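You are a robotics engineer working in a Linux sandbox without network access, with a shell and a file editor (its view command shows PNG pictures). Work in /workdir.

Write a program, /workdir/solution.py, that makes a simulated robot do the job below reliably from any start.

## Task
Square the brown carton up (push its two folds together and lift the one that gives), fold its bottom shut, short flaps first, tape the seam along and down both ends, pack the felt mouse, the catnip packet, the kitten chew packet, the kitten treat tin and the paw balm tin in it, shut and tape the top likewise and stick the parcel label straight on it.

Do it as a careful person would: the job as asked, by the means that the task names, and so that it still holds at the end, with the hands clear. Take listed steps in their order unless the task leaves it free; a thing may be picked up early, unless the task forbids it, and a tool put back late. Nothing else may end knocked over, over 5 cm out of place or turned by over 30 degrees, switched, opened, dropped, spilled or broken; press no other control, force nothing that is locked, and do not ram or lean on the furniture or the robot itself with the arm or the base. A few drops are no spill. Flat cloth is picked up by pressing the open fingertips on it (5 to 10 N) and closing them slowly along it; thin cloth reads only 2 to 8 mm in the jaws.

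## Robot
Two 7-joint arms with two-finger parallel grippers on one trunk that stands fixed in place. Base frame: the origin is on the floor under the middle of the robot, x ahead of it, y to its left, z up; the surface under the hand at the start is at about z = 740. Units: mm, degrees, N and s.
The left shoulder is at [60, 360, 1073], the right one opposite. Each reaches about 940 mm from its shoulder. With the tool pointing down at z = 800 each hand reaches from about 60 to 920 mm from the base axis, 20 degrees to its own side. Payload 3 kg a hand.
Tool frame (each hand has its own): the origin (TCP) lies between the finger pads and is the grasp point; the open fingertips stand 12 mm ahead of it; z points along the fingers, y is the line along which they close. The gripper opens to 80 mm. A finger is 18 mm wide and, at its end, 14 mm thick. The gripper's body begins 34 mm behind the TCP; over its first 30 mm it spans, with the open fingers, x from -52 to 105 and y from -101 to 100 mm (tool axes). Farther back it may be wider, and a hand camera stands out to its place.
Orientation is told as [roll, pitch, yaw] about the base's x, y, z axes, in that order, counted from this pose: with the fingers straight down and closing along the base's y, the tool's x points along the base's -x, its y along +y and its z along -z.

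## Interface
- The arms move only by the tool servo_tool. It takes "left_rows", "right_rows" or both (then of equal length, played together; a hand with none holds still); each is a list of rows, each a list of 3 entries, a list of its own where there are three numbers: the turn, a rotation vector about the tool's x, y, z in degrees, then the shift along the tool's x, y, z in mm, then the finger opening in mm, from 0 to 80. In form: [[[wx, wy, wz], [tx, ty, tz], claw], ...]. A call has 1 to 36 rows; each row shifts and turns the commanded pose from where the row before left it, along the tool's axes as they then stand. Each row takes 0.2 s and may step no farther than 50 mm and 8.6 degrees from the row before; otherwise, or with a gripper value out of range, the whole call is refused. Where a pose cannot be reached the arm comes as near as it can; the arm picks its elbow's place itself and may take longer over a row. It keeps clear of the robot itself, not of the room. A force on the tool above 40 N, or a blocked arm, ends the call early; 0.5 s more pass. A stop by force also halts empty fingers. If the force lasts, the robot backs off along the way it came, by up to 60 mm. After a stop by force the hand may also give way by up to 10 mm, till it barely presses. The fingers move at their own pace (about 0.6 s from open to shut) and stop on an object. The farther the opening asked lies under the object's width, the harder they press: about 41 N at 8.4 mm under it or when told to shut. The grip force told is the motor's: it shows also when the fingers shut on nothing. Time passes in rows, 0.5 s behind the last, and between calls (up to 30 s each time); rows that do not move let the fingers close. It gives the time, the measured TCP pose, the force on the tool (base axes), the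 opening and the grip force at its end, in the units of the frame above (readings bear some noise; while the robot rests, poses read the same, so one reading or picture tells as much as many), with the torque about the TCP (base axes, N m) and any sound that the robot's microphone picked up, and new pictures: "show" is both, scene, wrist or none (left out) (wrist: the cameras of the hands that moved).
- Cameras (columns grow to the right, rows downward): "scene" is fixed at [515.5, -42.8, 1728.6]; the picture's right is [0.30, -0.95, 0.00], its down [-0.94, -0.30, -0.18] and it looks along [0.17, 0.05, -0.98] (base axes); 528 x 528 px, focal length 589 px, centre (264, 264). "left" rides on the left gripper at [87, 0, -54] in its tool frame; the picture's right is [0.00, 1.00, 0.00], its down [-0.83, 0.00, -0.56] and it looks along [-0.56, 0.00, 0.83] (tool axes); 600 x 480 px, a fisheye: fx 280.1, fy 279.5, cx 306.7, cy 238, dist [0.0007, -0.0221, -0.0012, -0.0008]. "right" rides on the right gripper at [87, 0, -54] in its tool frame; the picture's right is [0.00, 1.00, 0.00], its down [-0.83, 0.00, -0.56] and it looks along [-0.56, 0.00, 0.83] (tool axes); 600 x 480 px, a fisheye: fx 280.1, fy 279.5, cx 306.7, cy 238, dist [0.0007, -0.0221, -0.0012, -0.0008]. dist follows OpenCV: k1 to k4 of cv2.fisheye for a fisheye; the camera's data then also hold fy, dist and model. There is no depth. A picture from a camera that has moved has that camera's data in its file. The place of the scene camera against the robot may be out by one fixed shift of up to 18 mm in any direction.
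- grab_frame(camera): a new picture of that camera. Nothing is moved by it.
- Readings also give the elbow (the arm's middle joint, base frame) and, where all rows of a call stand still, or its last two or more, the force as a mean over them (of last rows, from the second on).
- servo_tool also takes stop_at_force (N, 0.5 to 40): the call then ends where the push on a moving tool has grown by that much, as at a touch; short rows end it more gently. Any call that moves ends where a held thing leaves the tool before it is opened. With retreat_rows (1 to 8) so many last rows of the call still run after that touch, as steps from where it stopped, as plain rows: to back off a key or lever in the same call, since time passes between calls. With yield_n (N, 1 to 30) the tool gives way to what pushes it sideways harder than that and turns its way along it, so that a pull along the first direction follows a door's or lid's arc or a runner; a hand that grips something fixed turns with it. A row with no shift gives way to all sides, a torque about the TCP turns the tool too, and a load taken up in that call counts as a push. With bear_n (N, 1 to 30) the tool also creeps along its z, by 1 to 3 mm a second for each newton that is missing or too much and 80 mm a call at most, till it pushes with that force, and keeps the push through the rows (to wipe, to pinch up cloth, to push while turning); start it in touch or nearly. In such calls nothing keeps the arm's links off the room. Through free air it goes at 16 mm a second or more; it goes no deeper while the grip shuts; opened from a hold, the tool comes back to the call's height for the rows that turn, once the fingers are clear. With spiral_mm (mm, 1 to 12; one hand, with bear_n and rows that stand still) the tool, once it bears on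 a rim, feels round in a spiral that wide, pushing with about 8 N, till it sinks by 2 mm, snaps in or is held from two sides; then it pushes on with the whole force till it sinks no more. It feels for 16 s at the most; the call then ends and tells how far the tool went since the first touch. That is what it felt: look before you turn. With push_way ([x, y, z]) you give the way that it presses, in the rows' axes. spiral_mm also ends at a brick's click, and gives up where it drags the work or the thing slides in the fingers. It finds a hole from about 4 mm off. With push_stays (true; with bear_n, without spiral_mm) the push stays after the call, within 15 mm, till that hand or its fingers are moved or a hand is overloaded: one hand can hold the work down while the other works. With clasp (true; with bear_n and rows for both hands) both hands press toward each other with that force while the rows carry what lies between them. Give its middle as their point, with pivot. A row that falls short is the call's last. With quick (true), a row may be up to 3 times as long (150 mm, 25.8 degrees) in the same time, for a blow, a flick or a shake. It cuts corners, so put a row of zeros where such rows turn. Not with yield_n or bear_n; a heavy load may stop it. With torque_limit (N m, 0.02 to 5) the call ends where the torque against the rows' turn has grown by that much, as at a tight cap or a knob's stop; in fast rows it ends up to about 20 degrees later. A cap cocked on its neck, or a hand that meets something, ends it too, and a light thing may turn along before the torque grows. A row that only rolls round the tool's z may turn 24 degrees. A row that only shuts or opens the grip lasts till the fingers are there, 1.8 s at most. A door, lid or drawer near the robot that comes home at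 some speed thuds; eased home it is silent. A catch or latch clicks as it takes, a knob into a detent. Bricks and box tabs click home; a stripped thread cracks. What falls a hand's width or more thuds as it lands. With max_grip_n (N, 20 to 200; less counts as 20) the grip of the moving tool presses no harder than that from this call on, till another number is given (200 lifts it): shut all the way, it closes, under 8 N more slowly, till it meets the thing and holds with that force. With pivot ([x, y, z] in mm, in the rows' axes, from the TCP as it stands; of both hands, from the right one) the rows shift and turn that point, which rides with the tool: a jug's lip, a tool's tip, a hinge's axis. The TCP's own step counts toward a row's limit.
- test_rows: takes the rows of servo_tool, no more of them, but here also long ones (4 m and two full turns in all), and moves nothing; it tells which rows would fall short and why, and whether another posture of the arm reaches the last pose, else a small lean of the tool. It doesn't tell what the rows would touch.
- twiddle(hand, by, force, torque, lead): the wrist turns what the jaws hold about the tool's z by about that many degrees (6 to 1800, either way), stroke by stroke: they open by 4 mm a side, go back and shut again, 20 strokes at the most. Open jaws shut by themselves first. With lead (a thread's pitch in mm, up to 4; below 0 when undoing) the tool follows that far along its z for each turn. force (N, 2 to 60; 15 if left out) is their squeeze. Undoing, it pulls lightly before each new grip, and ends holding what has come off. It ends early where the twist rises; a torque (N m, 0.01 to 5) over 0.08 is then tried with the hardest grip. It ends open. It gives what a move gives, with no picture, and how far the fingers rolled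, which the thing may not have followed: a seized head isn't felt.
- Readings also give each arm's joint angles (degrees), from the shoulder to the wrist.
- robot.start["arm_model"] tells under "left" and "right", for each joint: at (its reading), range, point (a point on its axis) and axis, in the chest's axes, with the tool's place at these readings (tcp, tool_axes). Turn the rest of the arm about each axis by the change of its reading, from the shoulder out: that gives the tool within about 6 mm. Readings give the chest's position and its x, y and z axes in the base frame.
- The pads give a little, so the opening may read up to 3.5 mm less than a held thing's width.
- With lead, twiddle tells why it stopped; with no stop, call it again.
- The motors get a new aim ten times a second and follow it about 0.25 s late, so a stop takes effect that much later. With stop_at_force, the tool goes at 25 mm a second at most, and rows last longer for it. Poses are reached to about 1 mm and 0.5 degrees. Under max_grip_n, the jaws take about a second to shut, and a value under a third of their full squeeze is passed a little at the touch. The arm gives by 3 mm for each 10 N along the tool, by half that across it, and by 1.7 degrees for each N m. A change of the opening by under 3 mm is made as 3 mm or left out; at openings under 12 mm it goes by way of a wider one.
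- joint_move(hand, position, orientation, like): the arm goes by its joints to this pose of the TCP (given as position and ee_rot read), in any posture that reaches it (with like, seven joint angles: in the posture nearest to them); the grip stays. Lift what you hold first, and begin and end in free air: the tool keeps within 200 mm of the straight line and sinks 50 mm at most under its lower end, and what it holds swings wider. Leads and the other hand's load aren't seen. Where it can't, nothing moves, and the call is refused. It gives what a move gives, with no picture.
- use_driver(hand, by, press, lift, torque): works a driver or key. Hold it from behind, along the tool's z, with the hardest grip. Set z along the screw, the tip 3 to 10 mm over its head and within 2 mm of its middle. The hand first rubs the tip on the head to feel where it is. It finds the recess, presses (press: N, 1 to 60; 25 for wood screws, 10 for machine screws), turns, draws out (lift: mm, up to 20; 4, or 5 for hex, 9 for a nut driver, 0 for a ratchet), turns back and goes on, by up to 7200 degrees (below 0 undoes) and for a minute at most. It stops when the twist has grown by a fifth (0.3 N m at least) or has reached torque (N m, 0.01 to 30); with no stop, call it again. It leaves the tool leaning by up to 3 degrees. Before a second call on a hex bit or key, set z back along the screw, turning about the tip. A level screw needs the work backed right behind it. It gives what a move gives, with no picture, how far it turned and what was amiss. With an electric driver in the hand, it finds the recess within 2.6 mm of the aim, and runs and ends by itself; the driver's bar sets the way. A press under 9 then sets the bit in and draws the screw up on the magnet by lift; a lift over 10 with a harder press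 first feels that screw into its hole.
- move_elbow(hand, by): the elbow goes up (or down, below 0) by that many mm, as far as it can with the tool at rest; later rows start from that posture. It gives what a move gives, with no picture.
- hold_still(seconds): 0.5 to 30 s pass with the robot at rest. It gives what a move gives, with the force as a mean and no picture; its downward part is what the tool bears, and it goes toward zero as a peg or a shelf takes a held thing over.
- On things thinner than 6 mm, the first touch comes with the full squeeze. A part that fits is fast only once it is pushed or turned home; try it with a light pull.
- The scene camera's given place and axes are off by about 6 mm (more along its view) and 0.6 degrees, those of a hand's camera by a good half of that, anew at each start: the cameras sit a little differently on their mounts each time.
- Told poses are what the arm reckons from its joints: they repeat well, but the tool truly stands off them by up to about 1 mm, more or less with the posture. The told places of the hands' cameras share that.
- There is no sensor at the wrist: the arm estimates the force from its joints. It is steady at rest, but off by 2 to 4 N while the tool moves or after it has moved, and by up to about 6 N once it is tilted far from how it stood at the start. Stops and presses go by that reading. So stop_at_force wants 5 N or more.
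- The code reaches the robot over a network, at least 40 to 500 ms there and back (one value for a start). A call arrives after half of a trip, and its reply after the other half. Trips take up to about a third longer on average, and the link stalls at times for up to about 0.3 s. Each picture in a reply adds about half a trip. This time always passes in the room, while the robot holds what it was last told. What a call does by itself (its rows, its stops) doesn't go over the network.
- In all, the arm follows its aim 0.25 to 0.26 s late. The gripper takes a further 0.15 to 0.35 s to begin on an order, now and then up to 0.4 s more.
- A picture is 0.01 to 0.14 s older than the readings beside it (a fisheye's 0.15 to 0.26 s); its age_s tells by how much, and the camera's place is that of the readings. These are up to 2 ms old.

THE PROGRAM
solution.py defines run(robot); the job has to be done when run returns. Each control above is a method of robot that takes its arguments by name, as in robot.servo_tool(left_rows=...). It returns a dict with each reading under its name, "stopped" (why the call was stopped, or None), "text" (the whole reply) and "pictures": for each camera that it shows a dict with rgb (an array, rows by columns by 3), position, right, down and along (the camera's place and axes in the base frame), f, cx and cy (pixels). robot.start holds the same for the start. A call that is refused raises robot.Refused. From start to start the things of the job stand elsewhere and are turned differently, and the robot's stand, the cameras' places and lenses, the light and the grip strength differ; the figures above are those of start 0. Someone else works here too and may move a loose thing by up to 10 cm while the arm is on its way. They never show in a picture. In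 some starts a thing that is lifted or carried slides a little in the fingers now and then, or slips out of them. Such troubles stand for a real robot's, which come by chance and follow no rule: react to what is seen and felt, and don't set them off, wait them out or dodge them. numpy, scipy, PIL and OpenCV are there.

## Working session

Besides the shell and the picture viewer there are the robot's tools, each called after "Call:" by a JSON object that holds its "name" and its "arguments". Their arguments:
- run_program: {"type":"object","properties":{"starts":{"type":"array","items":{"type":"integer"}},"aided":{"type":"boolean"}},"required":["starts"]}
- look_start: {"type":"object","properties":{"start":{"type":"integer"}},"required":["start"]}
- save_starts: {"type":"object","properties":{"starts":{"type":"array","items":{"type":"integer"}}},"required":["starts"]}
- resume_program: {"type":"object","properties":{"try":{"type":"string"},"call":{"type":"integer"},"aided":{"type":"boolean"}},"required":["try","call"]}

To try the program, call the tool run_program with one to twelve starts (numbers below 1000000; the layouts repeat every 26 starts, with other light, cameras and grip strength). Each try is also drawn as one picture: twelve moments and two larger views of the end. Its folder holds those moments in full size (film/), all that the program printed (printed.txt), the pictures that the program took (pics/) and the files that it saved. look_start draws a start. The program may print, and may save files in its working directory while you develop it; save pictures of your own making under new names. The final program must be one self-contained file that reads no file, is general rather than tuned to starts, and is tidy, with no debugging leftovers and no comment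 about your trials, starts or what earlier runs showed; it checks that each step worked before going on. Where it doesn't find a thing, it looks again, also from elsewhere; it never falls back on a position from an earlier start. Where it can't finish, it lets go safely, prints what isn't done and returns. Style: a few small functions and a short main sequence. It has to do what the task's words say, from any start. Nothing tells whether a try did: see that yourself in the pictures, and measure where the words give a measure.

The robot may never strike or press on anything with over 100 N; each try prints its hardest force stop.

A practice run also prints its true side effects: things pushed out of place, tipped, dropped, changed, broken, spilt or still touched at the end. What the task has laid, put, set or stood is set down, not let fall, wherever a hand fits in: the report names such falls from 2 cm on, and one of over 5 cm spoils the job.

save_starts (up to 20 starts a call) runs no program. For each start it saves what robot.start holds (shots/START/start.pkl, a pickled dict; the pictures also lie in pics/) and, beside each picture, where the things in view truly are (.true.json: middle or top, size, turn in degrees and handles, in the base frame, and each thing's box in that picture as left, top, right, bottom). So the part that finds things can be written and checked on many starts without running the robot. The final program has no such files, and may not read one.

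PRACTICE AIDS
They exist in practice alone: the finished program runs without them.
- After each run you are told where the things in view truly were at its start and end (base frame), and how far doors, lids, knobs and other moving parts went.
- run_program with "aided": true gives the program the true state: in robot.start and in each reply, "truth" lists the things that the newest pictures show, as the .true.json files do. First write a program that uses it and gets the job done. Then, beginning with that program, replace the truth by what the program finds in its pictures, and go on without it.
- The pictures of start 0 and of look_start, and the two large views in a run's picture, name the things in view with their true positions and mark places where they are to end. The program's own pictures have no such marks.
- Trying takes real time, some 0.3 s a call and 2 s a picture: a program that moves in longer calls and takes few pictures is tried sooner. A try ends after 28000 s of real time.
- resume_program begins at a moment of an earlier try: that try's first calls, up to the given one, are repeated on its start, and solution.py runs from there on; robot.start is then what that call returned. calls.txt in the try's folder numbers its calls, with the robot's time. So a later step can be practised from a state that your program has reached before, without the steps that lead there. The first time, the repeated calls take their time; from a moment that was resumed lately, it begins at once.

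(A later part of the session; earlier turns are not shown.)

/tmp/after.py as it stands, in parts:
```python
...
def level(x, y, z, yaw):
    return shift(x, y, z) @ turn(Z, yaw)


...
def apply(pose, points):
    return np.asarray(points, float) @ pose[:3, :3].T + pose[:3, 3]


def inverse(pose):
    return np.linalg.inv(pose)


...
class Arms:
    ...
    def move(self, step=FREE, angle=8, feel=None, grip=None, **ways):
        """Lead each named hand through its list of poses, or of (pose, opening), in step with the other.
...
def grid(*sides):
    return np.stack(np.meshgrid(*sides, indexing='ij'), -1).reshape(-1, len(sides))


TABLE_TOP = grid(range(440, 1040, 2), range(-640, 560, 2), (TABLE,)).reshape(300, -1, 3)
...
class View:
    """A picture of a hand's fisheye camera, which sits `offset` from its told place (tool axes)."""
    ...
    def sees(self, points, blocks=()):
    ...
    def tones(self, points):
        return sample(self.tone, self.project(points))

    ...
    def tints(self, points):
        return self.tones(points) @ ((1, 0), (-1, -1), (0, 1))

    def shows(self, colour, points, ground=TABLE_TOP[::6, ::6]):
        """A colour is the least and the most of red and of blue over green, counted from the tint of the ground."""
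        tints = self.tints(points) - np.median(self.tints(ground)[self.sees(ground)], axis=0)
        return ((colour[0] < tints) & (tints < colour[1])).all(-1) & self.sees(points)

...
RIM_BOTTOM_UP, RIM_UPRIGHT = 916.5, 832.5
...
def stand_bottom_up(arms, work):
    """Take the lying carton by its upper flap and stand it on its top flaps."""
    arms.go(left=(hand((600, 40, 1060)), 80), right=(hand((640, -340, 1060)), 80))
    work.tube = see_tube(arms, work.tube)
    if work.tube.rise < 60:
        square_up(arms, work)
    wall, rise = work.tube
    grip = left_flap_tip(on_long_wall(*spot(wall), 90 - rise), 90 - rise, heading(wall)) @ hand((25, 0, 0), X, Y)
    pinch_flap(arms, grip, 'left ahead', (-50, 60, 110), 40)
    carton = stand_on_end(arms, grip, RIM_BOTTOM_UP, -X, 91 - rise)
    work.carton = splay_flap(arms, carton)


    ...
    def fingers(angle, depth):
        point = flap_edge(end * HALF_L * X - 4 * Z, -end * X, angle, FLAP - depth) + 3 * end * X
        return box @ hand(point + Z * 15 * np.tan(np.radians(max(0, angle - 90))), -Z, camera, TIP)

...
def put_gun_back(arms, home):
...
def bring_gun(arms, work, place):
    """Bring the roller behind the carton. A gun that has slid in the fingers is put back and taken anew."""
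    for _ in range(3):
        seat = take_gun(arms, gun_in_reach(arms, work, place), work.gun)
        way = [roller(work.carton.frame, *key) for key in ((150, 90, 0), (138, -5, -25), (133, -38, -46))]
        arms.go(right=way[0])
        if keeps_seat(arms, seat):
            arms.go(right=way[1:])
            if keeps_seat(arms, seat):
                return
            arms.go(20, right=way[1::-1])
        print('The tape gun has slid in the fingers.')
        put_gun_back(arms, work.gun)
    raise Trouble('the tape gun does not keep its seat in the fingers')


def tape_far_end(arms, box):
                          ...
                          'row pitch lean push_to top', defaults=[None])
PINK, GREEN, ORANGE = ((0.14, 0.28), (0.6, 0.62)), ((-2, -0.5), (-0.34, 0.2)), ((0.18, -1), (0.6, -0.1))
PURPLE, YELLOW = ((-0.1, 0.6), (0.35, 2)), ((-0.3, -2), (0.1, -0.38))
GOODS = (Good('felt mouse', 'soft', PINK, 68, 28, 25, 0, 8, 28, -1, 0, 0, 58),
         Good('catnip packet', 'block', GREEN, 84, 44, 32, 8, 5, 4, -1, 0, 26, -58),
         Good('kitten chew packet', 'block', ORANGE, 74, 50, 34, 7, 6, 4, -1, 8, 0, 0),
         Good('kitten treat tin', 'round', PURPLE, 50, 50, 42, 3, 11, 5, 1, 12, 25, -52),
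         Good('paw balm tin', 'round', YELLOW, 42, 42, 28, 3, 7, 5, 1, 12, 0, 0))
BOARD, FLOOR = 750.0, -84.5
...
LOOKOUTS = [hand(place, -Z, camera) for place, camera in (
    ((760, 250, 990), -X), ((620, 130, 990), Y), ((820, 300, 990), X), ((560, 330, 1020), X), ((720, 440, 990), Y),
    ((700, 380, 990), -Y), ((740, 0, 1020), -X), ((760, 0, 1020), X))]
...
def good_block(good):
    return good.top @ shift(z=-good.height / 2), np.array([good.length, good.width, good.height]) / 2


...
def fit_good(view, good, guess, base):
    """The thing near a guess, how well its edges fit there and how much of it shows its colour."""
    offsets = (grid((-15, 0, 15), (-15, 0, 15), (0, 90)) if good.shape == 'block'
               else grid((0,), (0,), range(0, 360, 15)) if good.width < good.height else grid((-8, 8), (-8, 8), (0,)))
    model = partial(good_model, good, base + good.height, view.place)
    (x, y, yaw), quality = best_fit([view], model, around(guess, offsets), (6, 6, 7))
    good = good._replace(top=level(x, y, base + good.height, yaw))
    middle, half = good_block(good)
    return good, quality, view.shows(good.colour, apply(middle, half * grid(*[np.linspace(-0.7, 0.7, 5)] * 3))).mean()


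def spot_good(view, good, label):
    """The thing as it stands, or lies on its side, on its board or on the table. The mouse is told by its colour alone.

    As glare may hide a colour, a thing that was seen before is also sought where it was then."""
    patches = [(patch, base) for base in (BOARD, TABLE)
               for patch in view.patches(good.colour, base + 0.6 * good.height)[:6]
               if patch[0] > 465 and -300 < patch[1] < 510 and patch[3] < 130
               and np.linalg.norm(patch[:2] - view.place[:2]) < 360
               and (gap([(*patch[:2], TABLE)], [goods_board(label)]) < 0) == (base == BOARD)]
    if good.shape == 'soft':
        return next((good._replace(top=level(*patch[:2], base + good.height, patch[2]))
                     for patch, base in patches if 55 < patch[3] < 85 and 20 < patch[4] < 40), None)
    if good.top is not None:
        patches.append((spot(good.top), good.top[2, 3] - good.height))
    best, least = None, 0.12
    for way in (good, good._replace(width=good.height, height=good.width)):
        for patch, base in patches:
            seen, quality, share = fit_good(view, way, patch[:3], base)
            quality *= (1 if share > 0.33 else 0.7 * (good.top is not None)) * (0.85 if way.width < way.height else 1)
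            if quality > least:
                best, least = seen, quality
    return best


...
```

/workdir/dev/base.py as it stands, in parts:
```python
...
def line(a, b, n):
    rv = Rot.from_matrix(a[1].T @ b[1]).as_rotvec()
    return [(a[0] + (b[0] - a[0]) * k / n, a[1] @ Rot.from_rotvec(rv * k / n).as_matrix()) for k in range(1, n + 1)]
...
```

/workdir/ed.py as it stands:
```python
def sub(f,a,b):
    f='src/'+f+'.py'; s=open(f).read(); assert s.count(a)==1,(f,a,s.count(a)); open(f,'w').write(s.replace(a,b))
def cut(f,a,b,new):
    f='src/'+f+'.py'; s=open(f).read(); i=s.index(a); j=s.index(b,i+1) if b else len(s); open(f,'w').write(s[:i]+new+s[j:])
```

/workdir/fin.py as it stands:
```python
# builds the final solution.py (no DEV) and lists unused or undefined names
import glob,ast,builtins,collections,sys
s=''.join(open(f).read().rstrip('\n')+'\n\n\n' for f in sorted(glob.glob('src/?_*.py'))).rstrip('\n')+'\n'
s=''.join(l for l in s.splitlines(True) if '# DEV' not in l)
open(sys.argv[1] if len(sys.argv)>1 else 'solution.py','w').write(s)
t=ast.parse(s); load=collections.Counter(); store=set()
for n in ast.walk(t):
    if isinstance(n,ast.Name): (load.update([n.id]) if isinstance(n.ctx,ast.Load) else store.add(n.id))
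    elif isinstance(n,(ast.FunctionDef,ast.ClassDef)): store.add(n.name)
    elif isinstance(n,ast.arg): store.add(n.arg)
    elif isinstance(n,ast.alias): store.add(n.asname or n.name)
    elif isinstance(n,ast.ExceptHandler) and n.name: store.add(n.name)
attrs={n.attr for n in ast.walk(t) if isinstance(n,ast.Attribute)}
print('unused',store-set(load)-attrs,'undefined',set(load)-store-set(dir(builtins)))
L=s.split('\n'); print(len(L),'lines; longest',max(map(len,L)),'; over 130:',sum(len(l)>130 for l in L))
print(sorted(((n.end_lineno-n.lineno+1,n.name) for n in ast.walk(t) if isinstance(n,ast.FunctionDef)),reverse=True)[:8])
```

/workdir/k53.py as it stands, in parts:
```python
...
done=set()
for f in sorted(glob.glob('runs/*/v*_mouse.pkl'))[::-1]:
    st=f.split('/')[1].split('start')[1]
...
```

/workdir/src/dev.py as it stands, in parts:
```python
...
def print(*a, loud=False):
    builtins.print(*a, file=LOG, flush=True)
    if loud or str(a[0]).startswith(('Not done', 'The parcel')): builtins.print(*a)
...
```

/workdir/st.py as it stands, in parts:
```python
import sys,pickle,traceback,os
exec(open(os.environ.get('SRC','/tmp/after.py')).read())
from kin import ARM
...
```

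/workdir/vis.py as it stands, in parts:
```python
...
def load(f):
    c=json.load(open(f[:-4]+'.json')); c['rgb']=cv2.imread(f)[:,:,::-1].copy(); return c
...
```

```bash
cd /workdir && awk '/STEP.*its top/{f=1} f' runs/128_start118/log.txt | awk '/seat/{g=1} g' | cut -c1-135 | head -66
```

```text
SEE 68 #466 t=918 seat [  0.8   3.5  -0.8  -7.6 100. ] q0.00 err  
SEE 69 #470 t=927 seat [  0.2  -6.9  -5.8 -21.5  31.7] q0.00 err  
The tape gun has slid in the fingers.
gun away #470 t=927 r[ 758.4 -170.  1110.7] F[-0.1  0.2 -4.4] w22 q[-19  24  27 101  84  56  59]
gun over #471 t=932 r[ 650.4 -452.8 1049.8] F[-1.1  0.4 -3.2] w22 q[-19   4  11 120  -2  44   4]
SEE 70 #478 t=942 tape gun [ 826.3 -522.4  -11.5] q0.34 err [-1.3  1.2] 
SEE 71 #481 t=947 tape gun [ 829.3 -522.1  -10.8] q0.32 err [0.8 0. ] 
SEE 72 #486 t=954 seat [  0.9   3.2  -0.5  -5.9 100. ] q0.00 err  
SEE 73 #490 t=962 seat [  1.    3.3  -0.7  -6.5 100. ] q0.00 err  
SEE 74 #492 t=964 seat [  0.7   2.6  -0.8  -6.6 100. ] q0.00 err  
  roller [131.6 -38.  -46. ] [-0.7 -0.2  0.8] F [-0.2  0.1 -5.4] [0.12, -0.33, -0.01] w 22.0  [-12  68  19  58  71  70 105]
  roller [131.6 -38.  -46. ] [-0.7 -0.2  0.6] F [-0.1  0.  -5.3] [0.11, -0.32, 0.0] w 22.0  [-12  68  19  58  71  70 105]
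  roller [129.1 -37.5 -46. ] [-0.3 -0.8  0.5] F [ 0.4  1.3 -4.7] [0.12, -0.29, -0.01] w 22.0  [-12  67  19  59  71  70 105]
  roller [126.6 -37.  -46. ] [-0.9 -1.   0.3] F [ 0.4  0.9 -5.3] [0.18, -0.32, -0.01] w 22.0  [-12  67  19  60  72  70 104]
  roller [124.1 -36.5 -46. ] [ 1.6 -0.9 -0. ] F [ 2.2  0.5 -4.8] [0.02, -0.68, -0.13] w 22.0  [-12  66  20  61  72  70 104]
  roller [122.6 -36.  -46. ] [ 3.  -1.1 -0.8] F [ 5.6  1.  -4.1] [-0.03, -0.81, -0.02] w 22.0  rip [-13  66  20  62  72  70 103]
  roller [122.4 -29.  -46. ] [ 2.8 -2.  -1.4] F [ 3.7  0.8 -5.2] [0.0, -0.78, -0.06] w 22.0  [-13  65  20  62  72  70 103]
  roller [122.2 -22.  -46. ] [ 3.3 -1.9 -1.3] F [ 5.9 -0.3 -4.9] [0.01, -0.81, 0.03] w 22.0  [-13  64  20  63  72  69 103]
  roller [122.2 -15.  -46. ] [ 3.  -2.  -1.6] F [ 4.9  1.4 -7.3] [0.21, -0.84, -0.1] w 22.0  rip [-13  63  20  63  72  69 104]
  roller [122.1  -9.  -46. ] [ 3.2 -2.  -0.6] F [ 4.2  1.5 -5.4] [0.01, -0.69, -0.06] w 22.0  [-13  62  20  64  72  70 104]
  roller [107.6  17.   -5. ] [ 0.7 -1.4  0.5] F [-1.1  1.3 -4.5] [0.09, -0.08, -0.19] w 22.0  rip [-19  28  28 106  87  56  55]
  roller [103.6  11.    0. ] [-0.8 -0.8  1.9] F [ 0.4  1.9 -1.9] [0.23, -0.11, 0.0] w 22.0  [-20  25  29 111  90  55  48]
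  roller [103.6   8.7   0. ] [-0.8 -1.   4.2] F [0.7 1.1 3.5] [0.19, 0.02, 0.04] w 22.0  [-20  25  29 110  90  55  48]
  roller [103.6   8.3   0. ] [-0.9 -0.5  4.2] F [-0.3  0.7  4.6] [0.09, 0.1, 0.01] w 22.0  [-20  25  29 110  90  55  48]
  roller [70.  8.  0.] [ 0.6 -0.6  4.2] F [1.5 0.9 6.8] [0.17, 0.08, 0.04] w 22.0  rip [-20  20  30 117  94  55  45]
  roller [64.  15.1  0. ] [-0.  -1.1  0.1] F [-0.1 -0.2 -4.9] [0.27, -0.1, -0.08] w 22.0  [-20  19  30 118  95  55  45]
   expected (np.float64(628.0), np.float64(-132.04651113457194), np.float64(-19.612035310860325))
peek shifted [ 588.  -119.5  -20.    -1.9] None l F[0.7 0.2 0.9] w48.8 r F[-1.9  0.9 -6.3] w22.0
SEE 75 #510 t=991 shifted None q0.00 err  
  roller [56.   8.1  0. ] [-0.5 -0.2  4.1] F [0.7 0.4 3. ] [0.17, 0.14, 0.11] w 22.0  rip [-20  25  28 110  91  55  48]
  roller [32.   7.6  0. ] [ 0.1 -0.5  4.5] F [1.3 2.  6. ] [0.17, 0.12, -0.07] w 22.0  rip [-20  22  29 115  93  55  46]
  roller [-10.    7.8   0. ] [ 0.2 -0.9  4.4] F [2.1 2.1 5.3] [0.24, 0.12, 0.03] w 22.0  rip [-20  16  31 122  98  56  43]
  roller [-60.    7.7   0. ] [-0.3 -0.5  4.3] F [1.3 1.2 5.6] [0.36, 0.16, 0.03] w 22.0  rip, rip [-20   9  32 131 104  57  40]
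  roller [-107.6    7.7    0. ] [ 0.1 -0.6  4.4] F [1.4 0.7 2.7] [0.32, 0.09, 0.04] w 22.0  rip [-19   2  34 138 109  58  38]
  roller [-135.6  -14.    52. ] [ 6.1  1.3 10.9] F [-2.4  1.   7.5] [-0.3, -1.49, -0.06] w 24.0  ripheard: rip [-11 -12  51 165 155  66
hold #522 t=1022 l[ 661.1 -144.3  847.3] F[-1.7  1.3  8.4] w49 r[385.3 -35.4 967.1] F[-0.8  0.6 -0.9] w24
  roller [-131.6  -15.    52. ] [4.9 2.2 8.2] F [-1.   1.6  7.7] [-0.37, -1.57, 0.07] w 24.5  rip [-12 -10  50 164 154  66 -38]
  roller [-131.6  -15.    52. ] [4.8 2.1 8.1] F [-0.8  1.6  7.5] [-0.36, -1.58, 0.07] w 24.5  [-12 -10  50 164 154  66 -38]
  roller [-130.6  -22.    52. ] [4.7 2.2 7.7] F [-0.1  3.7  9. ] [-0.52, -1.6, 0.1] w 25.5  [-13  -7  50 164 153  66 -40]
  roller [-129.6  -29.    52. ] [5.2 2.2 7.9] F [-1.2  0.9  6.6] [-0.3, -1.79, 0.14] w 26.5  [-13  -5  50 163 153  67 -43]
  roller [-128.6  -36.    52. ] [6.1 2.2 8.5] F [-2.9  1.8 10.1] [-0.59, -1.7, -0.06] w 27.5  rip [-14  -2  49 163 152  67 -45]
  roller [-127.6  -42.    52. ] [6.  1.9 9.5] F [0.  2.4 8.1] [-0.42, -1.98, 0.18] w 28.2  [-14   0  49 163 152  68 -47]
   #529 tight right [-12 -37  26 171 117  70  22] lead_roller
  roller [-161.6   35.    24.  -105. ] [-2.8 -0.1 -1.9] F [-0.4  0.2 -6.6] [0.42, 0.03, -0.03] w 22.0  rip, snap [-12 -37  26 171 117  
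gun away #532 t=1037 r[ 546.8 -284.  1108. ] F[-0.1  1.2 -5.3] w22 q[-25 -10  12 141  86  79  50]
gun over #533 t=1041 r[ 649.  -452.7 1048.5] F[-1.9  0.5 -5.1] w22 q[-21   4  12 120  -2  44   4]
   wide search (array([ 618.8, -130.8,  -20.2,   -2.2]), np.float64(0.13646798152531447)) (array([ 587.3, -119.3,  -20.5,   -0.1]), np.
SEE 76 #541 t=1060 carton [ 587.3 -119.3  -20.5   -0.1] q0.23 err [-0.8  0.2 -0.5  1.7] bt90 ft89 lt89 rt89 
    tape [0.5 0.5 0.5 0.5 0.6 0.6]
    tape [0. 0. 0.]
    tape [0.5 0.5 0.5 0.5 0.5 0.5]
    tape [0.5 0.5 0.5]
FAILED #543 t=1060 there is no tape on the near end | shut_and_tape:1219
end #543 t=1060 l[524.1 -94.7 902.4] F[ 2.8 -1.3 -0.1] w80 q[ 40  29   5 104  -4  47  27] r[ 733.9 -170.7  902.7] F[-0.6 -0.2  1.5] w80
SEE 77 #546 t=1060 failed None q0.00 err  
While trying to shut and tape its top: there is no tape on the near end.
STEP #551 t=1077 shut and tape its top
SEE 78 #553 t=1081 carton [ 589.3 -121.6  -20.3   -2.1   89.5   89.6   84.5   82.9] q0.19 err [ 1.1 -2.  -0.3 -0.3] bt90 ft89 lt89 rt89
SEE 79 #556 t=1089 carton [ 587.9 -118.   -20.6   -1.3   87.6   89.2   82.4   85.1] q0.22 err [-0.2  1.6 -0.6  0.5] bt90 ft89 lt89 rt89
SEE 80 #560 t=1099 carton [ 589.6 -121.8  -20.1   -2.2   88.7   87.9   83.3   77.5] q0.21 err [ 1.4 -2.3 -0.1 -0.4] bt90 ft89 lt89 rt89
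SEE 81 #563 t=1107 carton [ 589.5 -118.1  -20.3   -1.9   79.2   89.7   87.1   86.1] q0.18 err [ 1.3  1.5 -0.3 -0.1] bt90 ft89 lt89 rt89
shut #566 t=1115 l[511.9 -90.6 847.1] F[-3.3  0.7 10.6] w50 r[ 663.6 -182.6  849.5] F[-2.5  0.7  8.5] w0
SEE 82 #570 t=1120 carton [ 589.3 -118.4  -20.6   -1.6   83.6   80.9   87.4   89.5] q0.14 err [ 0.9  2.3 -0.6 -0. ] bt90 ft90 lt89 rt89
   goal (np.float64(581.0), np.float64(-115.0), np.float64(-19.999999999999996))
both #573 t=1127 l[512.3 -90.7 847.1] F[-0.9  0.2  9.7] w50 q[ 45  33   0 107   0  40  24] r[ 662.8 -186.2  848.2] F[-5.6  1.7  7.5] w5
slid #574 t=1128 l[506.3 -88.6 847.2] F[ 6.3 -5.7  8. ] w50 r[ 657.2 -182.5  848. ] F[ 2.4 -1.1  6.1] w50
```

```bash
cd /workdir && cat > e1.py <<'E'
from ed import *
sub('d_tape','''        print('The tape gun has slid in the fingers.')
        put_gun_back(arms, work.gun)
''','''        print('The tape gun has slid in the fingers.')
        hold = arms.aim['left']
        put_gun_back(arms, work.gun)
        arms.move(2, left=hold)
''')
E
python3 e1.py; python3 fin.py /tmp/after.py; cat > k57.py <<'E'
import sys,pickle; from lp import *
exec(open('/tmp/after.py').read())
import matplotlib; matplotlib.use('Agg'); import matplotlib.pyplot as plt
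E
python3 -c "import matplotlib" ; cat > k57.py <<'E'
import sys,pickle; from lp import *
exec(open('/tmp/after.py').read())
np.set_printoptions(precision=2,suppress=True,linewidth=220)
done=set(); POS=[];NEG=[]
for f in sorted(glob.glob('runs/*/v*_mouse.pkl'))[::-1]:
    st=f.split('/')[1].split('start')[1]
    if st in done or int(f.split('/')[1][:3])<90: continue
    d=lp(f)
    if 'left' not in d['pics'] or 'kitten chew packet' not in d['truth'] or np.linalg.norm((d['poses']['left']-LOOKOUTS[0])[:3,3])>5: continue
    done.add(st)
    v=View(d['pics']['left'],d['poses']['left'],d['offset']['left'])
    M=np.array(((1,0,1),(-1,-1,0),(0,1,0)))
    G=TABLE_TOP[::6,::6]; g0=np.median((v.tones(G)@M)[v.sees(G)],axis=0)
    g=GOODS[2]; t=d['truth'][g.name]; top=level(*t['centre'][:2],t['centre'][2]+g.height/2,t['yaw'])
    m,h=good_block(g._replace(top=top))
    POS.append(v.tones(apply(m, h * grid(*[np.linspace(-0.8, 0.8, 9)] * 3)))@M-g0)
    P=grid(range(470,930,5),range(-100,int(t['centre'][1])+130,5),(765,)); P=P[v.sees(P,[(m,h+8)])]
    NEG.append(v.tones(P)@M-g0)
pickle.dump((POS,NEG),open('/tmp/col.pkl','wb'))
P=np.vstack(POS);N=np.vstack(NEG); out=[]
for i,j,k in ((0,1,None),(0,2,1),(1,2,0)):
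    img=np.zeros((400,400,3))
    for c,D in ((2,P),(1,N)):
        if k==1: D=D[D[:,1]<-0.1]
        if k==0: D=D[D[:,0]>0.1]
        R=[(-0.2,0.6),(-0.8,0.4),(-1.2,0.8)]
        H=np.histogram2d(D[:,j],D[:,i],100,[R[j],R[i]])[0]; H=np.log1p(H/len([P,N][c==1])*[3e4,2e5][c==1])/5
        img[...,c]=cv2.resize(H,(400,400),interpolation=0)
    img=np.uint8(np.clip(img,0,1)*255)
    for a in np.arange(-1.2,0.9,0.2):
        x=int((a-R[i][0])/(R[i][1]-R[i][0])*400); y=int((a-R[j][0])/(R[j][1]-R[j][0])*400)
        cv2.line(img,(x,0),(x,400),(90,60,60)); cv2.line(img,(0,y),(400,y),(90,60,60)); cv2.putText(img,'%.1f'%a,(x,12),0,.35,(255,255,255)); cv2.putText(img,'%.1f'%a,(0,y),0,.35,(255,255,255))
    out.append(img)
cv2.imwrite('v/a.png',np.hstack(out)); print(len(POS))
E
python3 k57.py
```

```text
unused {'_', '__init__'} undefined set()
1667 lines; longest 120 ; over 130: 0
[(26, 'move'), (26, 'edge_profiles'), (23, 'shut_long_flaps'), (23, 'lay_on_end_wall'), (22, 'stick_label'), (22, 'spot_good'), (22, 'put_in'), (22, 'bend_creases')]
64Traceback (most recent call last):
  File "<string>", line 1, in <module>
    import matplotlib
ModuleNotFoundError: No module named 'matplotlib'
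```

View /workdir/v/a.png

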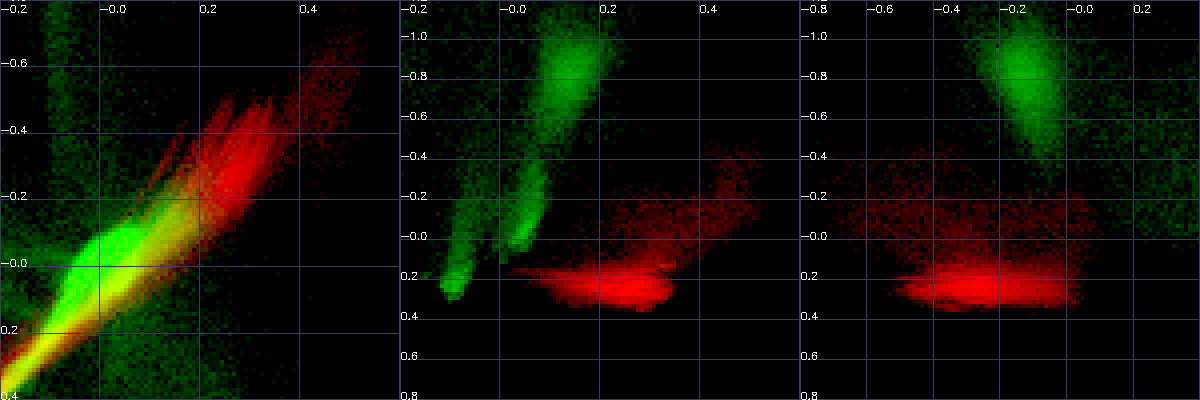

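```bash
cd /workdir && cp /tmp/after.py /tmp/before.py && cat > e1.py <<'E'
from ed import *
sub('b_eyes','''        return self.tones(points) @ ((1, 0), (-1, -1), (0, 1))
''','''        """Red over green, blue over green, and red over green with a share of brightness."""
        return self.tones(points) @ ((1, 0, 1.3), (-1, -1, -1), (0, 1, 0))
''')
sub('b_eyes','''        """A colour is the least and the most of red and of blue over green, counted from the tint of the ground."""
        tints = self.tints(points) - np.median(self.tints(ground)[self.sees(ground)], axis=0)
''','''        """A colour is the least and the most of two or all three tints, counted from those of the ground."""
        tints = (self.tints(points) - np.median(self.tints(ground)[self.sees(ground)], axis=0))[..., :len(colour[0])]
''')
sub('e_pack','''PINK, GREEN, ORANGE = ((0.14, 0.28), (0.6, 0.62)), ((-2, -0.5), (-0.34, 0.2)), ((0.18, -1), (0.6, -0.1))''','''PINK, GREEN, ORANGE = ((0.14, 0.28), (0.6, 0.62)), ((-2, -0.5), (-0.34, 0.2)), ((0.1, -1, 0.16), (0.6, -0.1, 2))''')
sub('e_pack','''               if patch[0] > 465 and -300 < patch[1] < 510 and patch[3] < 130
''','''               if patch[0] > label[0, 3] - 110 and -300 < patch[1] < label[1, 3] + 200 and patch[3] < 130
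''')
E
python3 e1.py; python3 fin.py /tmp/after.py; cat > k58.py <<'E'
import sys,pickle,collections; from lp import *
exec(open(sys.argv[1]).read())
np.set_printoptions(precision=0,suppress=True,linewidth=220)
G=pickle.load(open('guns.pkl','rb')); R=collections.Counter(); done=set(); bad=[]
for f in sorted(glob.glob('runs/*/v*.pkl'))[::-1]:
    if int(f[5:8])<93 or not f.endswith(('mouse.pkl','packet.pkl','tin.pkl')): continue
    d=pickle.load(open(f,'rb')); st=int(f.split('/')[1].split('start')[1])
    if 'left' not in d['pics'] or not d['truth']: continue
    k=[i for i,P in enumerate(LOOKOUTS) if np.abs(P-d['poses']['left'])[:3,3].max()<5 and np.abs(P-d['poses']['left'])[:3,:3].max()<.1]
    if not k or (st,k[0],f[-8:]) in done: continue
    done.add((st,k[0],f[-8:])); d=lp(f); v=View(d['pics']['left'],d['poses']['left'],d['offset']['left'])
    for g in [GOODS[int(i)] for i in sys.argv[2]]:
        t=d['truth'].get(g.name); there=t and t['centre'][1]>20
        s=spot_good(v,g,G[st%26][1])
        r='none' if not s and not there else 'miss' if not s else 'ok' if t and np.linalg.norm(s.top[:2,3]-t['centre'][:2])<(26 if g.shape=='soft' else 8) else 'near' if t and np.linalg.norm(s.top[:2,3]-t['centre'][:2])<40 else 'WRONG'
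        R[g.name.split()[-2],k[0],r]+=1
        if r=='WRONG' or r=='miss' and k[0]==0: bad.append((f[5:-4],g.name.split()[-2],k[0],r,s and s.top[:2,3]))
print(sorted(R.items())); print(*bad[:14],sep='\n')
E
(OMP_NUM_THREADS=1 python3 k58.py /tmp/before.py 2 > /tmp/o1.txt &); OMP_NUM_THREADS=1 timeout 550 python3 k58.py /tmp/after.py 2; sleep 20; echo; cat /tmp/o1.txt
```

```text
unused {'_', '__init__'} undefined set()
1668 lines; longest 120 ; over 130: 0
[(26, 'move'), (26, 'edge_profiles'), (23, 'shut_long_flaps'), (23, 'lay_on_end_wall'), (22, 'stick_label'), (22, 'spot_good'), (22, 'put_in'), (22, 'bend_creases')]
[(('chew', 0, 'near'), 3), (('chew', 0, 'none'), 63), (('chew', 0, 'ok'), 123), (('chew', 1, 'miss'), 8), (('chew', 1, 'near'), 1), (('chew', 2, 'ok'), 3), (('chew', 3, 'miss'), 1), (('chew', 4, 'ok'), 1)]


[(('chew', 0, 'WRONG'), 1), (('chew', 0, 'miss'), 8), (('chew', 0, 'near'), 8), (('chew', 0, 'none'), 62), (('chew', 0, 'ok'), 110), (('chew', 1, 'WRONG'), 3), (('chew', 1, 'miss'), 3), (('chew', 1, 'near'), 3), (('chew', 2, 'miss'), 1), (('chew', 2, 'ok'), 2), (('chew', 3, 'miss'), 1), (('chew', 4, 'ok'), 1)]
('128_start112/v062_packet', 'chew', 1, 'WRONG', array([470., 242.]))
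('128_start112/v061_packet', 'chew', 0, 'miss', None)
('128_start112/v025_mouse', 'chew', 1, 'WRONG', array([494., 281.]))
('128_start112/v024_mouse', 'chew', 0, 'miss', None)
('118_start1006/v022_mouse', 'chew', 0, 'miss', None)
('116_start107/v030_packet', 'chew', 0, 'miss', None)
('113_start100/v040_tin', 'chew', 0, 'WRONG', array([765., 490.]))
('109_start92/v040_mouse', 'chew', 0, 'miss', None)
('109_start87/v029_mouse', 'chew', 1, 'WRONG', array([476., 285.]))
('109_start70/v030_mouse', 'chew', 0, 'miss', None)
('098_start67/v022_mouse', 'chew', 0, 'miss', None)
('093_start53/v037_packet', 'chew', 0, 'miss', None)
```

```bash
cd /workdir && sed -i "s/if r=='WRONG' or r=='miss' and k\[0\]==0/if r=='WRONG' or r in ('miss','near') and k[0]==0/; s/s and s.top\[:2,3\]))/s and np.array(spot(s.top)),s and s.height,t and t['centre'],t and t.get('tilt')))/; s/bad\[:14\]/bad[:24]/" k58.py; cat > k59.py <<'E'
import sys,pickle,collections; from lp import *
exec(open('/tmp/after.py').read())
A=collections.defaultdict(list)
for f in sorted(glob.glob('runs/*/v*_carton.pkl'))[::-1]:
    if int(f[5:8])<100: continue
    d=pickle.load(open(f,'rb'))
    if list(d['pics'])!=['left'] or not d['truth'] or d['found'] is None or abs(d['poses']['left'][2,3]-984)>6 or max(d['found'][4:7])>20: continue
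    if not any('top flap' in k and e['centre'][2]>850 for k,e in d['truth'].items()): continue
    d=lp(f); v=View(d['pics']['left'],d['poses']['left'],d['offset']['left']); box=level(*d['found'][:2],RIM_UPRIGHT,d['found'][2])
    log=open(f[:f.rindex('/')]+'/log.txt').read(); n=int(f.split('/')[-1][1:4]); 
    if 'SEE %d '%n not in log: continue
    head=log[:log.index('SEE %d '%n)]; step=head[head.rindex('STEP'):].split('\n')[0]
    cur=[i for i,g in enumerate(GOODS) if g.name in step]
    if not cur: continue
    for i,g in enumerate(GOODS):
        P=apply(box, grid(range(-110, 111, 2), range(-85, 86, 2), (FLOOR + g.height,))); a=4*v.shows(g.colour,P,P).sum()
        t=d['truth'].get(g.name); isin=t and np.abs(apply(inverse(box),t['centre'])).max()<100 and t['centre'][2]<820
        if i>cur[0]: A[g.name,'out'].append((int(a),f[5:]))
        elif i==cur[0] and isin: A[g.name,'in'].append((int(a),f[5:]))
for k,v in sorted(A.items()): v=sorted(v,reverse=k[1]=='out'); print(k,len(v),[a for a,_ in v[:6]],v[0][1])
E
(OMP_NUM_THREADS=1 python3 k59.py > /tmp/o1.txt 2>&1 &); OMP_NUM_THREADS=1 timeout 570 python3 k58.py /tmp/after.py 01234 | cut -c1-1500; cat /tmp/o1.txt
```

```text
[(('balm', 0, 'near'), 4), (('balm', 0, 'ok'), 185), (('balm', 1, 'ok'), 9), (('balm', 2, 'ok'), 3), (('balm', 3, 'miss'), 1), (('balm', 4, 'miss'), 1), (('catnip', 0, 'none'), 125), (('catnip', 0, 'ok'), 64), (('catnip', 1, 'miss'), 3), (('catnip', 1, 'near'), 1), (('catnip', 1, 'none'), 5), (('catnip', 2, 'none'), 3), (('catnip', 3, 'none'), 1), (('catnip', 4, 'none'), 1), (('chew', 0, 'near'), 3), (('chew', 0, 'none'), 63), (('chew', 0, 'ok'), 123), (('chew', 1, 'miss'), 8), (('chew', 1, 'near'), 1), (('chew', 2, 'ok'), 3), (('chew', 3, 'miss'), 1), (('chew', 4, 'ok'), 1), (('felt', 0, 'miss'),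 1), (('felt', 0, 'none'), 126), (('felt', 0, 'ok'), 62), (('felt', 1, 'none'), 5), (('felt', 1, 'ok'), 4), (('felt', 2, 'none'), 3), (('felt', 3, 'none'), 1), (('felt', 4, 'none'), 1), (('treat', 0, 'none'), 63), (('treat', 0, 'ok'), 126), (('treat', 1, 'ok'), 9), (('treat', 2, 'ok'), 3), (('treat', 3, 'miss'), 1), (('treat', 4, 'miss'), 1)]
('118_start1007/v044_tin', 'balm', 0, 'near', array([753., 203.,   0.]), 28, [756.0, 215.0, 764.0], 0)
('116_start107/v042_tin', 'balm', 0, 'near', array([753., 204., -90.]), 28, [756.0, 215.0, 764.0], 0)
('113_start96/v022_mouse', 'chew', 0, 'near', array([749., 291., -90.]), 34, [752.0, 315.0, 767.0], 0)
('109_start87/v028_mouse', 'felt', 0, 'miss', None, None, [533.0, 253.0, 753.0], 37)
('109_start81/v023_mouse', 'chew', 0, 'near', array([750., 292., -92.]), 34, [752.0, 315.0, 767.0], 0)
('103_start84/v030_packet', 'balm', 0, 'near', array([752., 204.,  63.]), 28, [756.0, 215.0, 764.0], 0)
('103_start84/v022_mouse', 'balm', 0, 'near', array([752., 203.,  45.]), 28, [756.0, 215.0, 764.0], 0)
('103_start82/v021_mouse', 'chew', 0, 'near', array([750., 291., -92.]), 34, [752.0, 315.0, 767.0], 0)
('catnip packet', 'in') 59 [2636, 2636, 2660, 2724, 2728, 2744] 109_start90/v029_carton.pkl
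('catnip packet', 'out') 125 [0, 0, 0, 0, 0, 0] 128_start120/v029_carton.pkl
('felt mouse', 'in') 58 [1032, 1168, 1200, 1208, 1256, 1264] 103_start79/v025_carton.pkl
('kitten chew packet', 'in') 58 [2804, 2872, 2952, 2956, 2960, 2992] 116_start107/v037_carton.pkl
('kitten chew packet', 'out') 268 [4, 4, 0, 0, 0, 0] 113_start100/v031_carton.pkl
('kitten treat tin', 'in') 56 [464, 464, 592, 592, 644, 652] 103_start86/v044_carton.pkl
('kitten treat tin', 'out') 401 [64, 0, 0, 0, 0, 0] 103_start82/v032_carton.pkl
('paw balm tin', 'in') 55 [572, 592, 600, 604, 616, 620] 113_start97/v048_carton.pkl
('paw balm tin', 'out') 560 [64, 32, 32, 32, 28, 28] 103_start81/v036_carton.pkl
```

```bash
cd /workdir; sed 's/grid((-15, 0, 15), (-15, 0, 15), (0, 90))/grid((-19, 0, 19), (-19, 0, 19), (0, 90))/; s/grid((-8, 8), (-8, 8), (0,)))/grid((-9, 0, 9), (-9, 0, 9), (0,)))/' /tmp/after.py > /tmp/v2.py; diff /tmp/after.py /tmp/v2.py | wc -l; (OMP_NUM_THREADS=1 timeout 560 python3 k58.py /tmp/v2.py 34 > /tmp/o1.txt 2>&1 &); OMP_NUM_THREADS=1 timeout 570 python3 k58.py /tmp/v2.py 12 | cut -c1-700; sleep 10; cut -c1-600 /tmp/o1.txt
```

```text
6
[(('catnip', 0, 'none'), 125), (('catnip', 0, 'ok'), 64), (('catnip', 1, 'miss'), 3), (('catnip', 1, 'near'), 1), (('catnip', 1, 'none'), 5), (('catnip', 2, 'none'), 3), (('catnip', 3, 'none'), 1), (('catnip', 4, 'none'), 1), (('chew', 0, 'near'), 4), (('chew', 0, 'none'), 63), (('chew', 0, 'ok'), 122), (('chew', 1, 'miss'), 9), (('chew', 2, 'ok'), 3), (('chew', 3, 'miss'), 1), (('chew', 4, 'ok'), 1)]
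('113_start103/v022_mouse', 'chew', 0, 'near', array([750., 291.,  87.]), 34, [752.0, 315.0, 767.0], 0)
('109_start81/v023_mouse', 'chew', 0, 'near', array([750., 293., -92.]), 34, [752.0, 315.0, 767.0], 0)
('103_start82/v021_mouse', 'chew', 0, 'near', array([750., 292., -93.]), 34, [752.0, 315.0, 767.0], 0)
('103_start77/v021_mouse', 'chew', 0, 'near', array([752., 292.,  88.]), 34, [752.0, 315.0, 767.0], 0)
```

```bash
sleep 100; cut -c1-600 /tmp/o1.txt
```

```text
[(('balm', 0, 'near'), 2), (('balm', 0, 'ok'), 187), (('balm', 1, 'ok'), 9), (('balm', 2, 'ok'), 3), (('balm', 3, 'miss'), 1), (('balm', 4, 'miss'), 1), (('treat', 0, 'none'), 63), (('treat', 0, 'ok'), 126), (('treat', 1, 'ok'), 9), (('treat', 2, 'ok'), 3), (('treat', 3, 'miss'), 1), (('treat', 4, 'miss'), 1)]
('116_start107/v042_tin', 'balm', 0, 'near', array([753., 205., -90.]), 28, [756.0, 215.0, 764.0], 0)
('103_start84/v030_packet', 'balm', 0, 'near', array([752., 203.,  64.]), 28, [756.0, 215.0, 764.0], 0)
```

```bash
cd /workdir && cat > e1.py <<'E'
from ed import *
sub('d_tape','''        arms.move(2, left=hold)
    raise''','''        arms.move(2, left=hold)  # Setting the gun down eases the hand on the flaps too.
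    raise''')
E
python3 e1.py; python3 fin.py; rm -rf old/src_129; cp -r src old/src_129; cp solution.py old/final_129.py; grep -c DEV solution.py
```

```text
unused {'_', '__init__'} undefined set()
1668 lines; longest 120 ; over 130: 0
[(26, 'move'), (26, 'edge_profiles'), (23, 'shut_long_flaps'), (23, 'lay_on_end_wall'), (22, 'stick_label'), (22, 'spot_good'), (22, 'put_in'), (22, 'bend_creases')]
0
```

Call:
{"name": "run_program", "arguments": {"starts": [1013,1014,1015,1016,1017,1018,1019,1020,1021,1022,1023,1024]}}

```text
start 1013: the program ran to its end; ended at 1041 s after 488 calls; force stops 0; side effects: none; picture: runs/129_start1013/film.png
truly, at the start (base frame, mm): brown carton middle [636.0, -2.0, 742.0], turned -100.0 degrees; felt mouse middle [661.0, 173.0, 762.0], turned 0.0 degrees; brown carton inside top [597.0, 5.0, 828.0], turned -100.0 degrees; catnip packet middle [836.0, 313.0, 766.0], turned -88.0 degrees; kitten chew packet middle [752.0, 315.0, 767.0], turned -93.0 degrees; kitten treat tin middle [836.0, 193.0, 771.0], turned -90.0 degrees; paw balm tin middle [756.0, 215.0, 764.0], turned -90.0 degrees; parcel label middle [583.0, 297.0, 825.0], turned -90.0 degrees; label feeder middle [609.0, 297.0, 787.0], turned -90.0 degrees; brown carton back wall middle [605.0, -169.0, 752.0], turned to 178.0 degrees (shut 90.0, open 0.0); brown carton back bottom flap middle [518.0, -153.0, 752.0], turned to 0.0 degrees (shut 90.0, open 0.0); brown carton right wall middle [601.0, -194.0, 745.0], turned to 2.0 degrees (shut 90.0, open 0.0); brown carton right bottom flap middle [517.0, -178.0, 745.0], turned to -0.0 degrees (shut 90.0, open 0.0); brown carton back top flap middle [693.0, -185.0, 752.0], turned to 0.0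 degrees (shut 90.0, open 0.0); brown carton right top flap middle [684.0, -209.0, 745.0], turned to -0.0 degrees (shut 90.0, open 0.0); brown carton front bottom flap middle [549.0, 14.0, 742.0], turned to 0.0 degrees (shut 90.0, open 0.0)
truly, at the end (base frame, mm): brown carton middle [603.0, -217.0, 787.0], turned 160.0 degrees; parcel label middle [613.0, -174.0, 835.0], turned -110.0 degrees; label feeder middle [609.0, 297.0, 787.0], turned -90.0 degrees; brown carton front top flap middle [618.0, -176.0, 833.0], turned to 90.1 degrees (shut 90.0, open 0.0); blue tape gun middle [658.0, -443.0, 779.0], turned 2.0 degrees; brown carton left top flap middle [693.0, -159.0, 829.0], turned to 89.8 degrees (shut 90.0, open 0.0); tape gun board middle [664.0, -443.0, 745.0], turned -90.0 degrees; brown carton right top flap middle [565.0, -109.0, 829.0], turned to 89.8 degrees (shut 90.0, open 0.0); goods board middle [700.0, 255.0, 745.0], turned -90.0 degrees; brown carton back top flap middle [641.0, -92.0, 833.0], turned to 90.1 degrees (shut 90.0, open 0.0); brown carton left wall middle [735.0, -172.0, 787.0], turned to 87.7 degrees (shut 90.0, open 0.0); tea towel middle [450.0, 702.0, 882.0], its own corners [[283.0, 815.0, 880.0], [285.0, 811.0, 882.0], [292.0, 812.0, 883.0], [296.0, 812.0, 886.0]], 27% lying open; brown carton right wall middle [524.0, -96.0, 787.0], turned to 87.7 degrees (shut 90.0, open 0.0)
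truly, parts that move: brown carton back wall turns from 90 (shut) to 0 (open) degrees: 178 at the start, 45.1 to 178 on the way, 92.3 at the end; brown carton back bottom flap turns from 90 (shut) to 0 (open) degrees: 0 at the start, -34.9 to 90.2 on the way, 90 at the end; brown carton right wall turns from 90 (shut) to 0 (open) degrees: 2 at the start, 2 to 134.9 on the way, 87.7 at the end; brown carton right bottom flap turns from 90 (shut) to 0 (open) degrees: -0 at the start, -0 to 91.1 on the way, 89.7 at the end; brown carton back top flap turns from 90 (shut) to 0 (open) degrees: 0 at the start, -35.3 to 90.2 on the way, 90.1 at the end; brown carton right top flap turns from 90 (shut) to 0 (open) degrees: -0 at the start, -1.4 to 90.1 on the way, 89.8 at the end; brown carton front bottom flap turns from 90 (shut) to 0 (open) degrees: 0 at the start, -1.5 to 90.2 on the way, 90 at the end; brown carton left bottom flap turns from 90 (shut) to 0 (open) degrees: 0 at the start, 0 to 90.8 on the way, 89.7 at the end
The parcel is done.

start 1014: the program ran to its end; ended at 923 s after 480 calls; force stops 0; side effects: none; picture: runs/129_start1014/film.png
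truly, at the start (base frame, mm): brown carton middle [666.0, -18.0, 742.0], turned -90.0 degrees; felt mouse middle [661.0, 173.0, 762.0], turned 0.0 degrees; brown carton inside top [627.0, -18.0, 828.0], turned -90.0 degrees; catnip packet middle [836.0, 313.0, 766.0], turned -88.0 degrees; kitten chew packet middle [752.0, 315.0, 767.0], turned -93.0 degrees; kitten treat tin middle [836.0, 193.0, 771.0], turned -90.0 degrees; paw balm tin middle [756.0, 215.0, 764.0], turned -90.0 degrees; parcel label middle [583.0, 297.0, 825.0], turned -90.0 degrees; brown carton back wall middle [665.0, -188.0, 752.0], turned to 178.0 degrees (shut 90.0, open 0.0); brown carton back top flap middle [754.0, -189.0, 752.0], turned to 0.0 degrees (shut 90.0, open 0.0); brown carton back bottom flap middle [576.0, -188.0, 752.0], turned to 0.0 degrees (shut 90.0, open 0.0); brown carton left wall middle [666.0, 7.0, 749.0], turned to 2.0 degrees (shut 90.0, open 0.0); brown carton front top flap middle [755.0, -19.0, 742.0], turned to 0.0 degrees (shut 90.0, open 0.0); label feeder middle [609.0, 297.0, 787.0], turned -90.0 degrees; brown carton front bottom flap middle [577.0, -18.0, 742.0], turned to 0.0 degrees (shut 90.0, open 0.0); brown carton left top flap middle [751.0, 7.0, 749.0], turned to 0.0 degrees (shut 90.0, open 0.0)
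truly, at the end (base frame, mm): brown carton middle [600.0, -217.0, 787.0], turned 159.0 degrees; parcel label middle [612.0, -172.0, 835.0], turned -110.0 degrees; label feeder middle [609.0, 297.0, 787.0], turned -90.0 degrees; brown carton front top flap middle [615.0, -177.0, 833.0], turned to 90.2 degrees (shut 90.0, open 0.0); brown carton left top flap middle [691.0, -160.0, 829.0], turned to 89.9 degrees (shut 90.0, open 0.0); blue tape gun middle [738.0, -451.0, 779.0], turned 17.0 degrees; brown carton right top flap middle [564.0, -109.0, 829.0], turned to 89.9 degrees (shut 90.0, open 0.0); goods board middle [700.0, 255.0, 745.0], turned -90.0 degrees; tape gun board middle [745.0, -449.0, 745.0], turned -76.0 degrees; brown carton back top flap middle [640.0, -93.0, 833.0], turned to 90.2 degrees (shut 90.0, open 0.0); brown carton left wall middle [732.0, -174.0, 787.0], turned to 87.7 degrees (shut 90.0, open 0.0); brown carton right wall middle [523.0, -95.0, 787.0], turned to 87.7 degrees (shut 90.0, open 0.0)
truly, parts that move: brown carton back wall turns from 90 (shut) to 0 (open) degrees: 178 at the start, 45 to 178 on the way, 92.3 at the end; brown carton back top flap turns from 90 (shut) to 0 (open) degrees: 0 at the start, -35.1 to 90.3 on the way, 90.2 at the end; brown carton back bottom flap turns from 90 (shut) to 0 (open) degrees: 0 at the start, -34.6 to 90.3 on the way, 90 at the end; brown carton left wall turns from 90 (shut) to 0 (open) degrees: 2 at the start, 2 to 135 on the way, 87.7 at the end; brown carton front top flap turns from 90 (shut) to 0 (open) degrees: 0 at the start, -1.5 to 90.3 on the way, 90.2 at the end; brown carton front bottom flap turns from 90 (shut) to 0 (open) degrees: 0 at the start, -1.5 to 90.3 on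 the way, 90 at the end; brown carton left top flap turns from 90 (shut) to 0 (open) degrees: 0 at the start, -1.4 to 91.5 on the way, 89.9 at the end; brown carton left bottom flap turns from 90 (shut) to 0 (open) degrees: 0 at the start, 0 to 91.2 on the way, 89.7 at the end
The parcel is done.

start 1015: the program ran to its end; ended at 913 s after 479 calls; force stops 0; side effects: none; picture: runs/129_start1015/film.png
truly, at the start (base frame, mm): brown carton middle [667.0, 25.0, 742.0], turned -110.0 degrees; felt mouse middle [661.0, 223.0, 762.0], turned 0.0 degrees; brown carton inside top [630.0, 39.0, 828.0], turned -110.0 degrees; catnip packet middle [836.0, 363.0, 766.0], turned -88.0 degrees; kitten chew packet middle [752.0, 365.0, 767.0], turned -93.0 degrees; kitten treat tin middle [836.0, 243.0, 771.0], turned -90.0 degrees; paw balm tin middle [756.0, 265.0, 764.0], turned -90.0 degrees; parcel label middle [583.0, 347.0, 825.0], turned -90.0 degrees; brown carton back bottom flap middle [525.0, -103.0, 752.0], turned to 0.0 degrees (shut 90.0, open 0.0); label feeder middle [609.0, 347.0, 787.0], turned -90.0 degrees; brown carton back wall middle [608.0, -134.0, 752.0], turned to 178.0 degrees (shut 90.0, open 0.0); brown carton front bottom flap middle [584.0, 56.0, 742.0], turned to 0.0 degrees (shut 90.0, open 0.0); brown carton left bottom flap middle [596.0, 78.0, 749.0], turned to 0.0 degrees (shut 90.0, open 0.0); goods board middle [700.0, 305.0, 745.0], turned -90.0 degrees; brown carton left wall middle [676.0, 49.0, 749.0], turned to 2.0 degrees (shut 90.0, open 0.0); brown carton back top flap middle [691.0, -165.0, 752.0], turned to 0.0 degrees (shut 90.0, open 0.0)
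truly, at the end (base frame, mm): brown carton middle [603.0, -215.0, 787.0], turned 161.0 degrees; parcel label middle [613.0, -172.0, 835.0], turned -109.0 degrees; label feeder middle [609.0, 347.0, 787.0], turned -90.0 degrees; brown carton front top flap middle [616.0, -174.0, 833.0], turned to 90.2 degrees (shut 90.0, open 0.0); blue tape gun middle [686.0, -362.0, 779.0], turned 5.0 degrees; brown carton left top flap middle [692.0, -155.0, 829.0], turned to 89.9 degrees (shut 90.0, open 0.0); tape gun board middle [692.0, -360.0, 745.0], turned -88.0 degrees; goods board middle [700.0, 305.0, 745.0], turned -90.0 degrees; brown carton right top flap middle [563.0, -108.0, 829.0], turned to 89.9 degrees (shut 90.0, open 0.0); brown carton back top flap middle [638.0, -89.0, 833.0], turned to 90.2 degrees (shut 90.0, open 0.0); brown carton left wall middle [733.0, -167.0, 787.0], turned to 87.7 degrees (shut 90.0, open 0.0); brown carton right wall middle [521.0, -96.0, 787.0], turned to 87.7 degrees (shut 90.0, open 0.0)
truly, parts that move: brown carton back bottom flap turns from 90 (shut) to 0 (open) degrees: 0 at the start, -35.5 to 90.3 on the way, 90 at the end; brown carton back wall turns from 90 (shut) to 0 (open) degrees: 178 at the start, 45 to 178 on the way, 92.3 at the end; brown carton front bottom flap turns from 90 (shut) to 0 (open) degrees: 0 at the start, -1.5 to 90.3 on the way, 90 at the end; brown carton left bottom flap turns from 90 (shut) to 0 (open) degrees: 0 at the start, 0 to 91.7 on the way, 89.7 at the end; brown carton left wall turns from 90 (shut) to 0 (open) degrees: 2 at the start, 2 to 135 on the way, 87.7 at the end; brown carton back top flap turns from 90 (shut) to 0 (open) degrees: 0 at the start, -34.9 to 90.3 on the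 way, 90.2 at the end; brown carton right top flap turns from 90 (shut) to 0 (open) degrees: -0 at the start, -0.4 to 91.3 on the way, 89.9 at the end; brown carton right wall turns from 90 (shut) to 0 (open) degrees: 2 at the start, 2 to 135 on the way, 87.7 at the end
The parcel is done.

start 1016: the program ran to its end; ended at 1057 s after 529 calls; force stops 0; side effects: none; picture: runs/129_start1016/film.png
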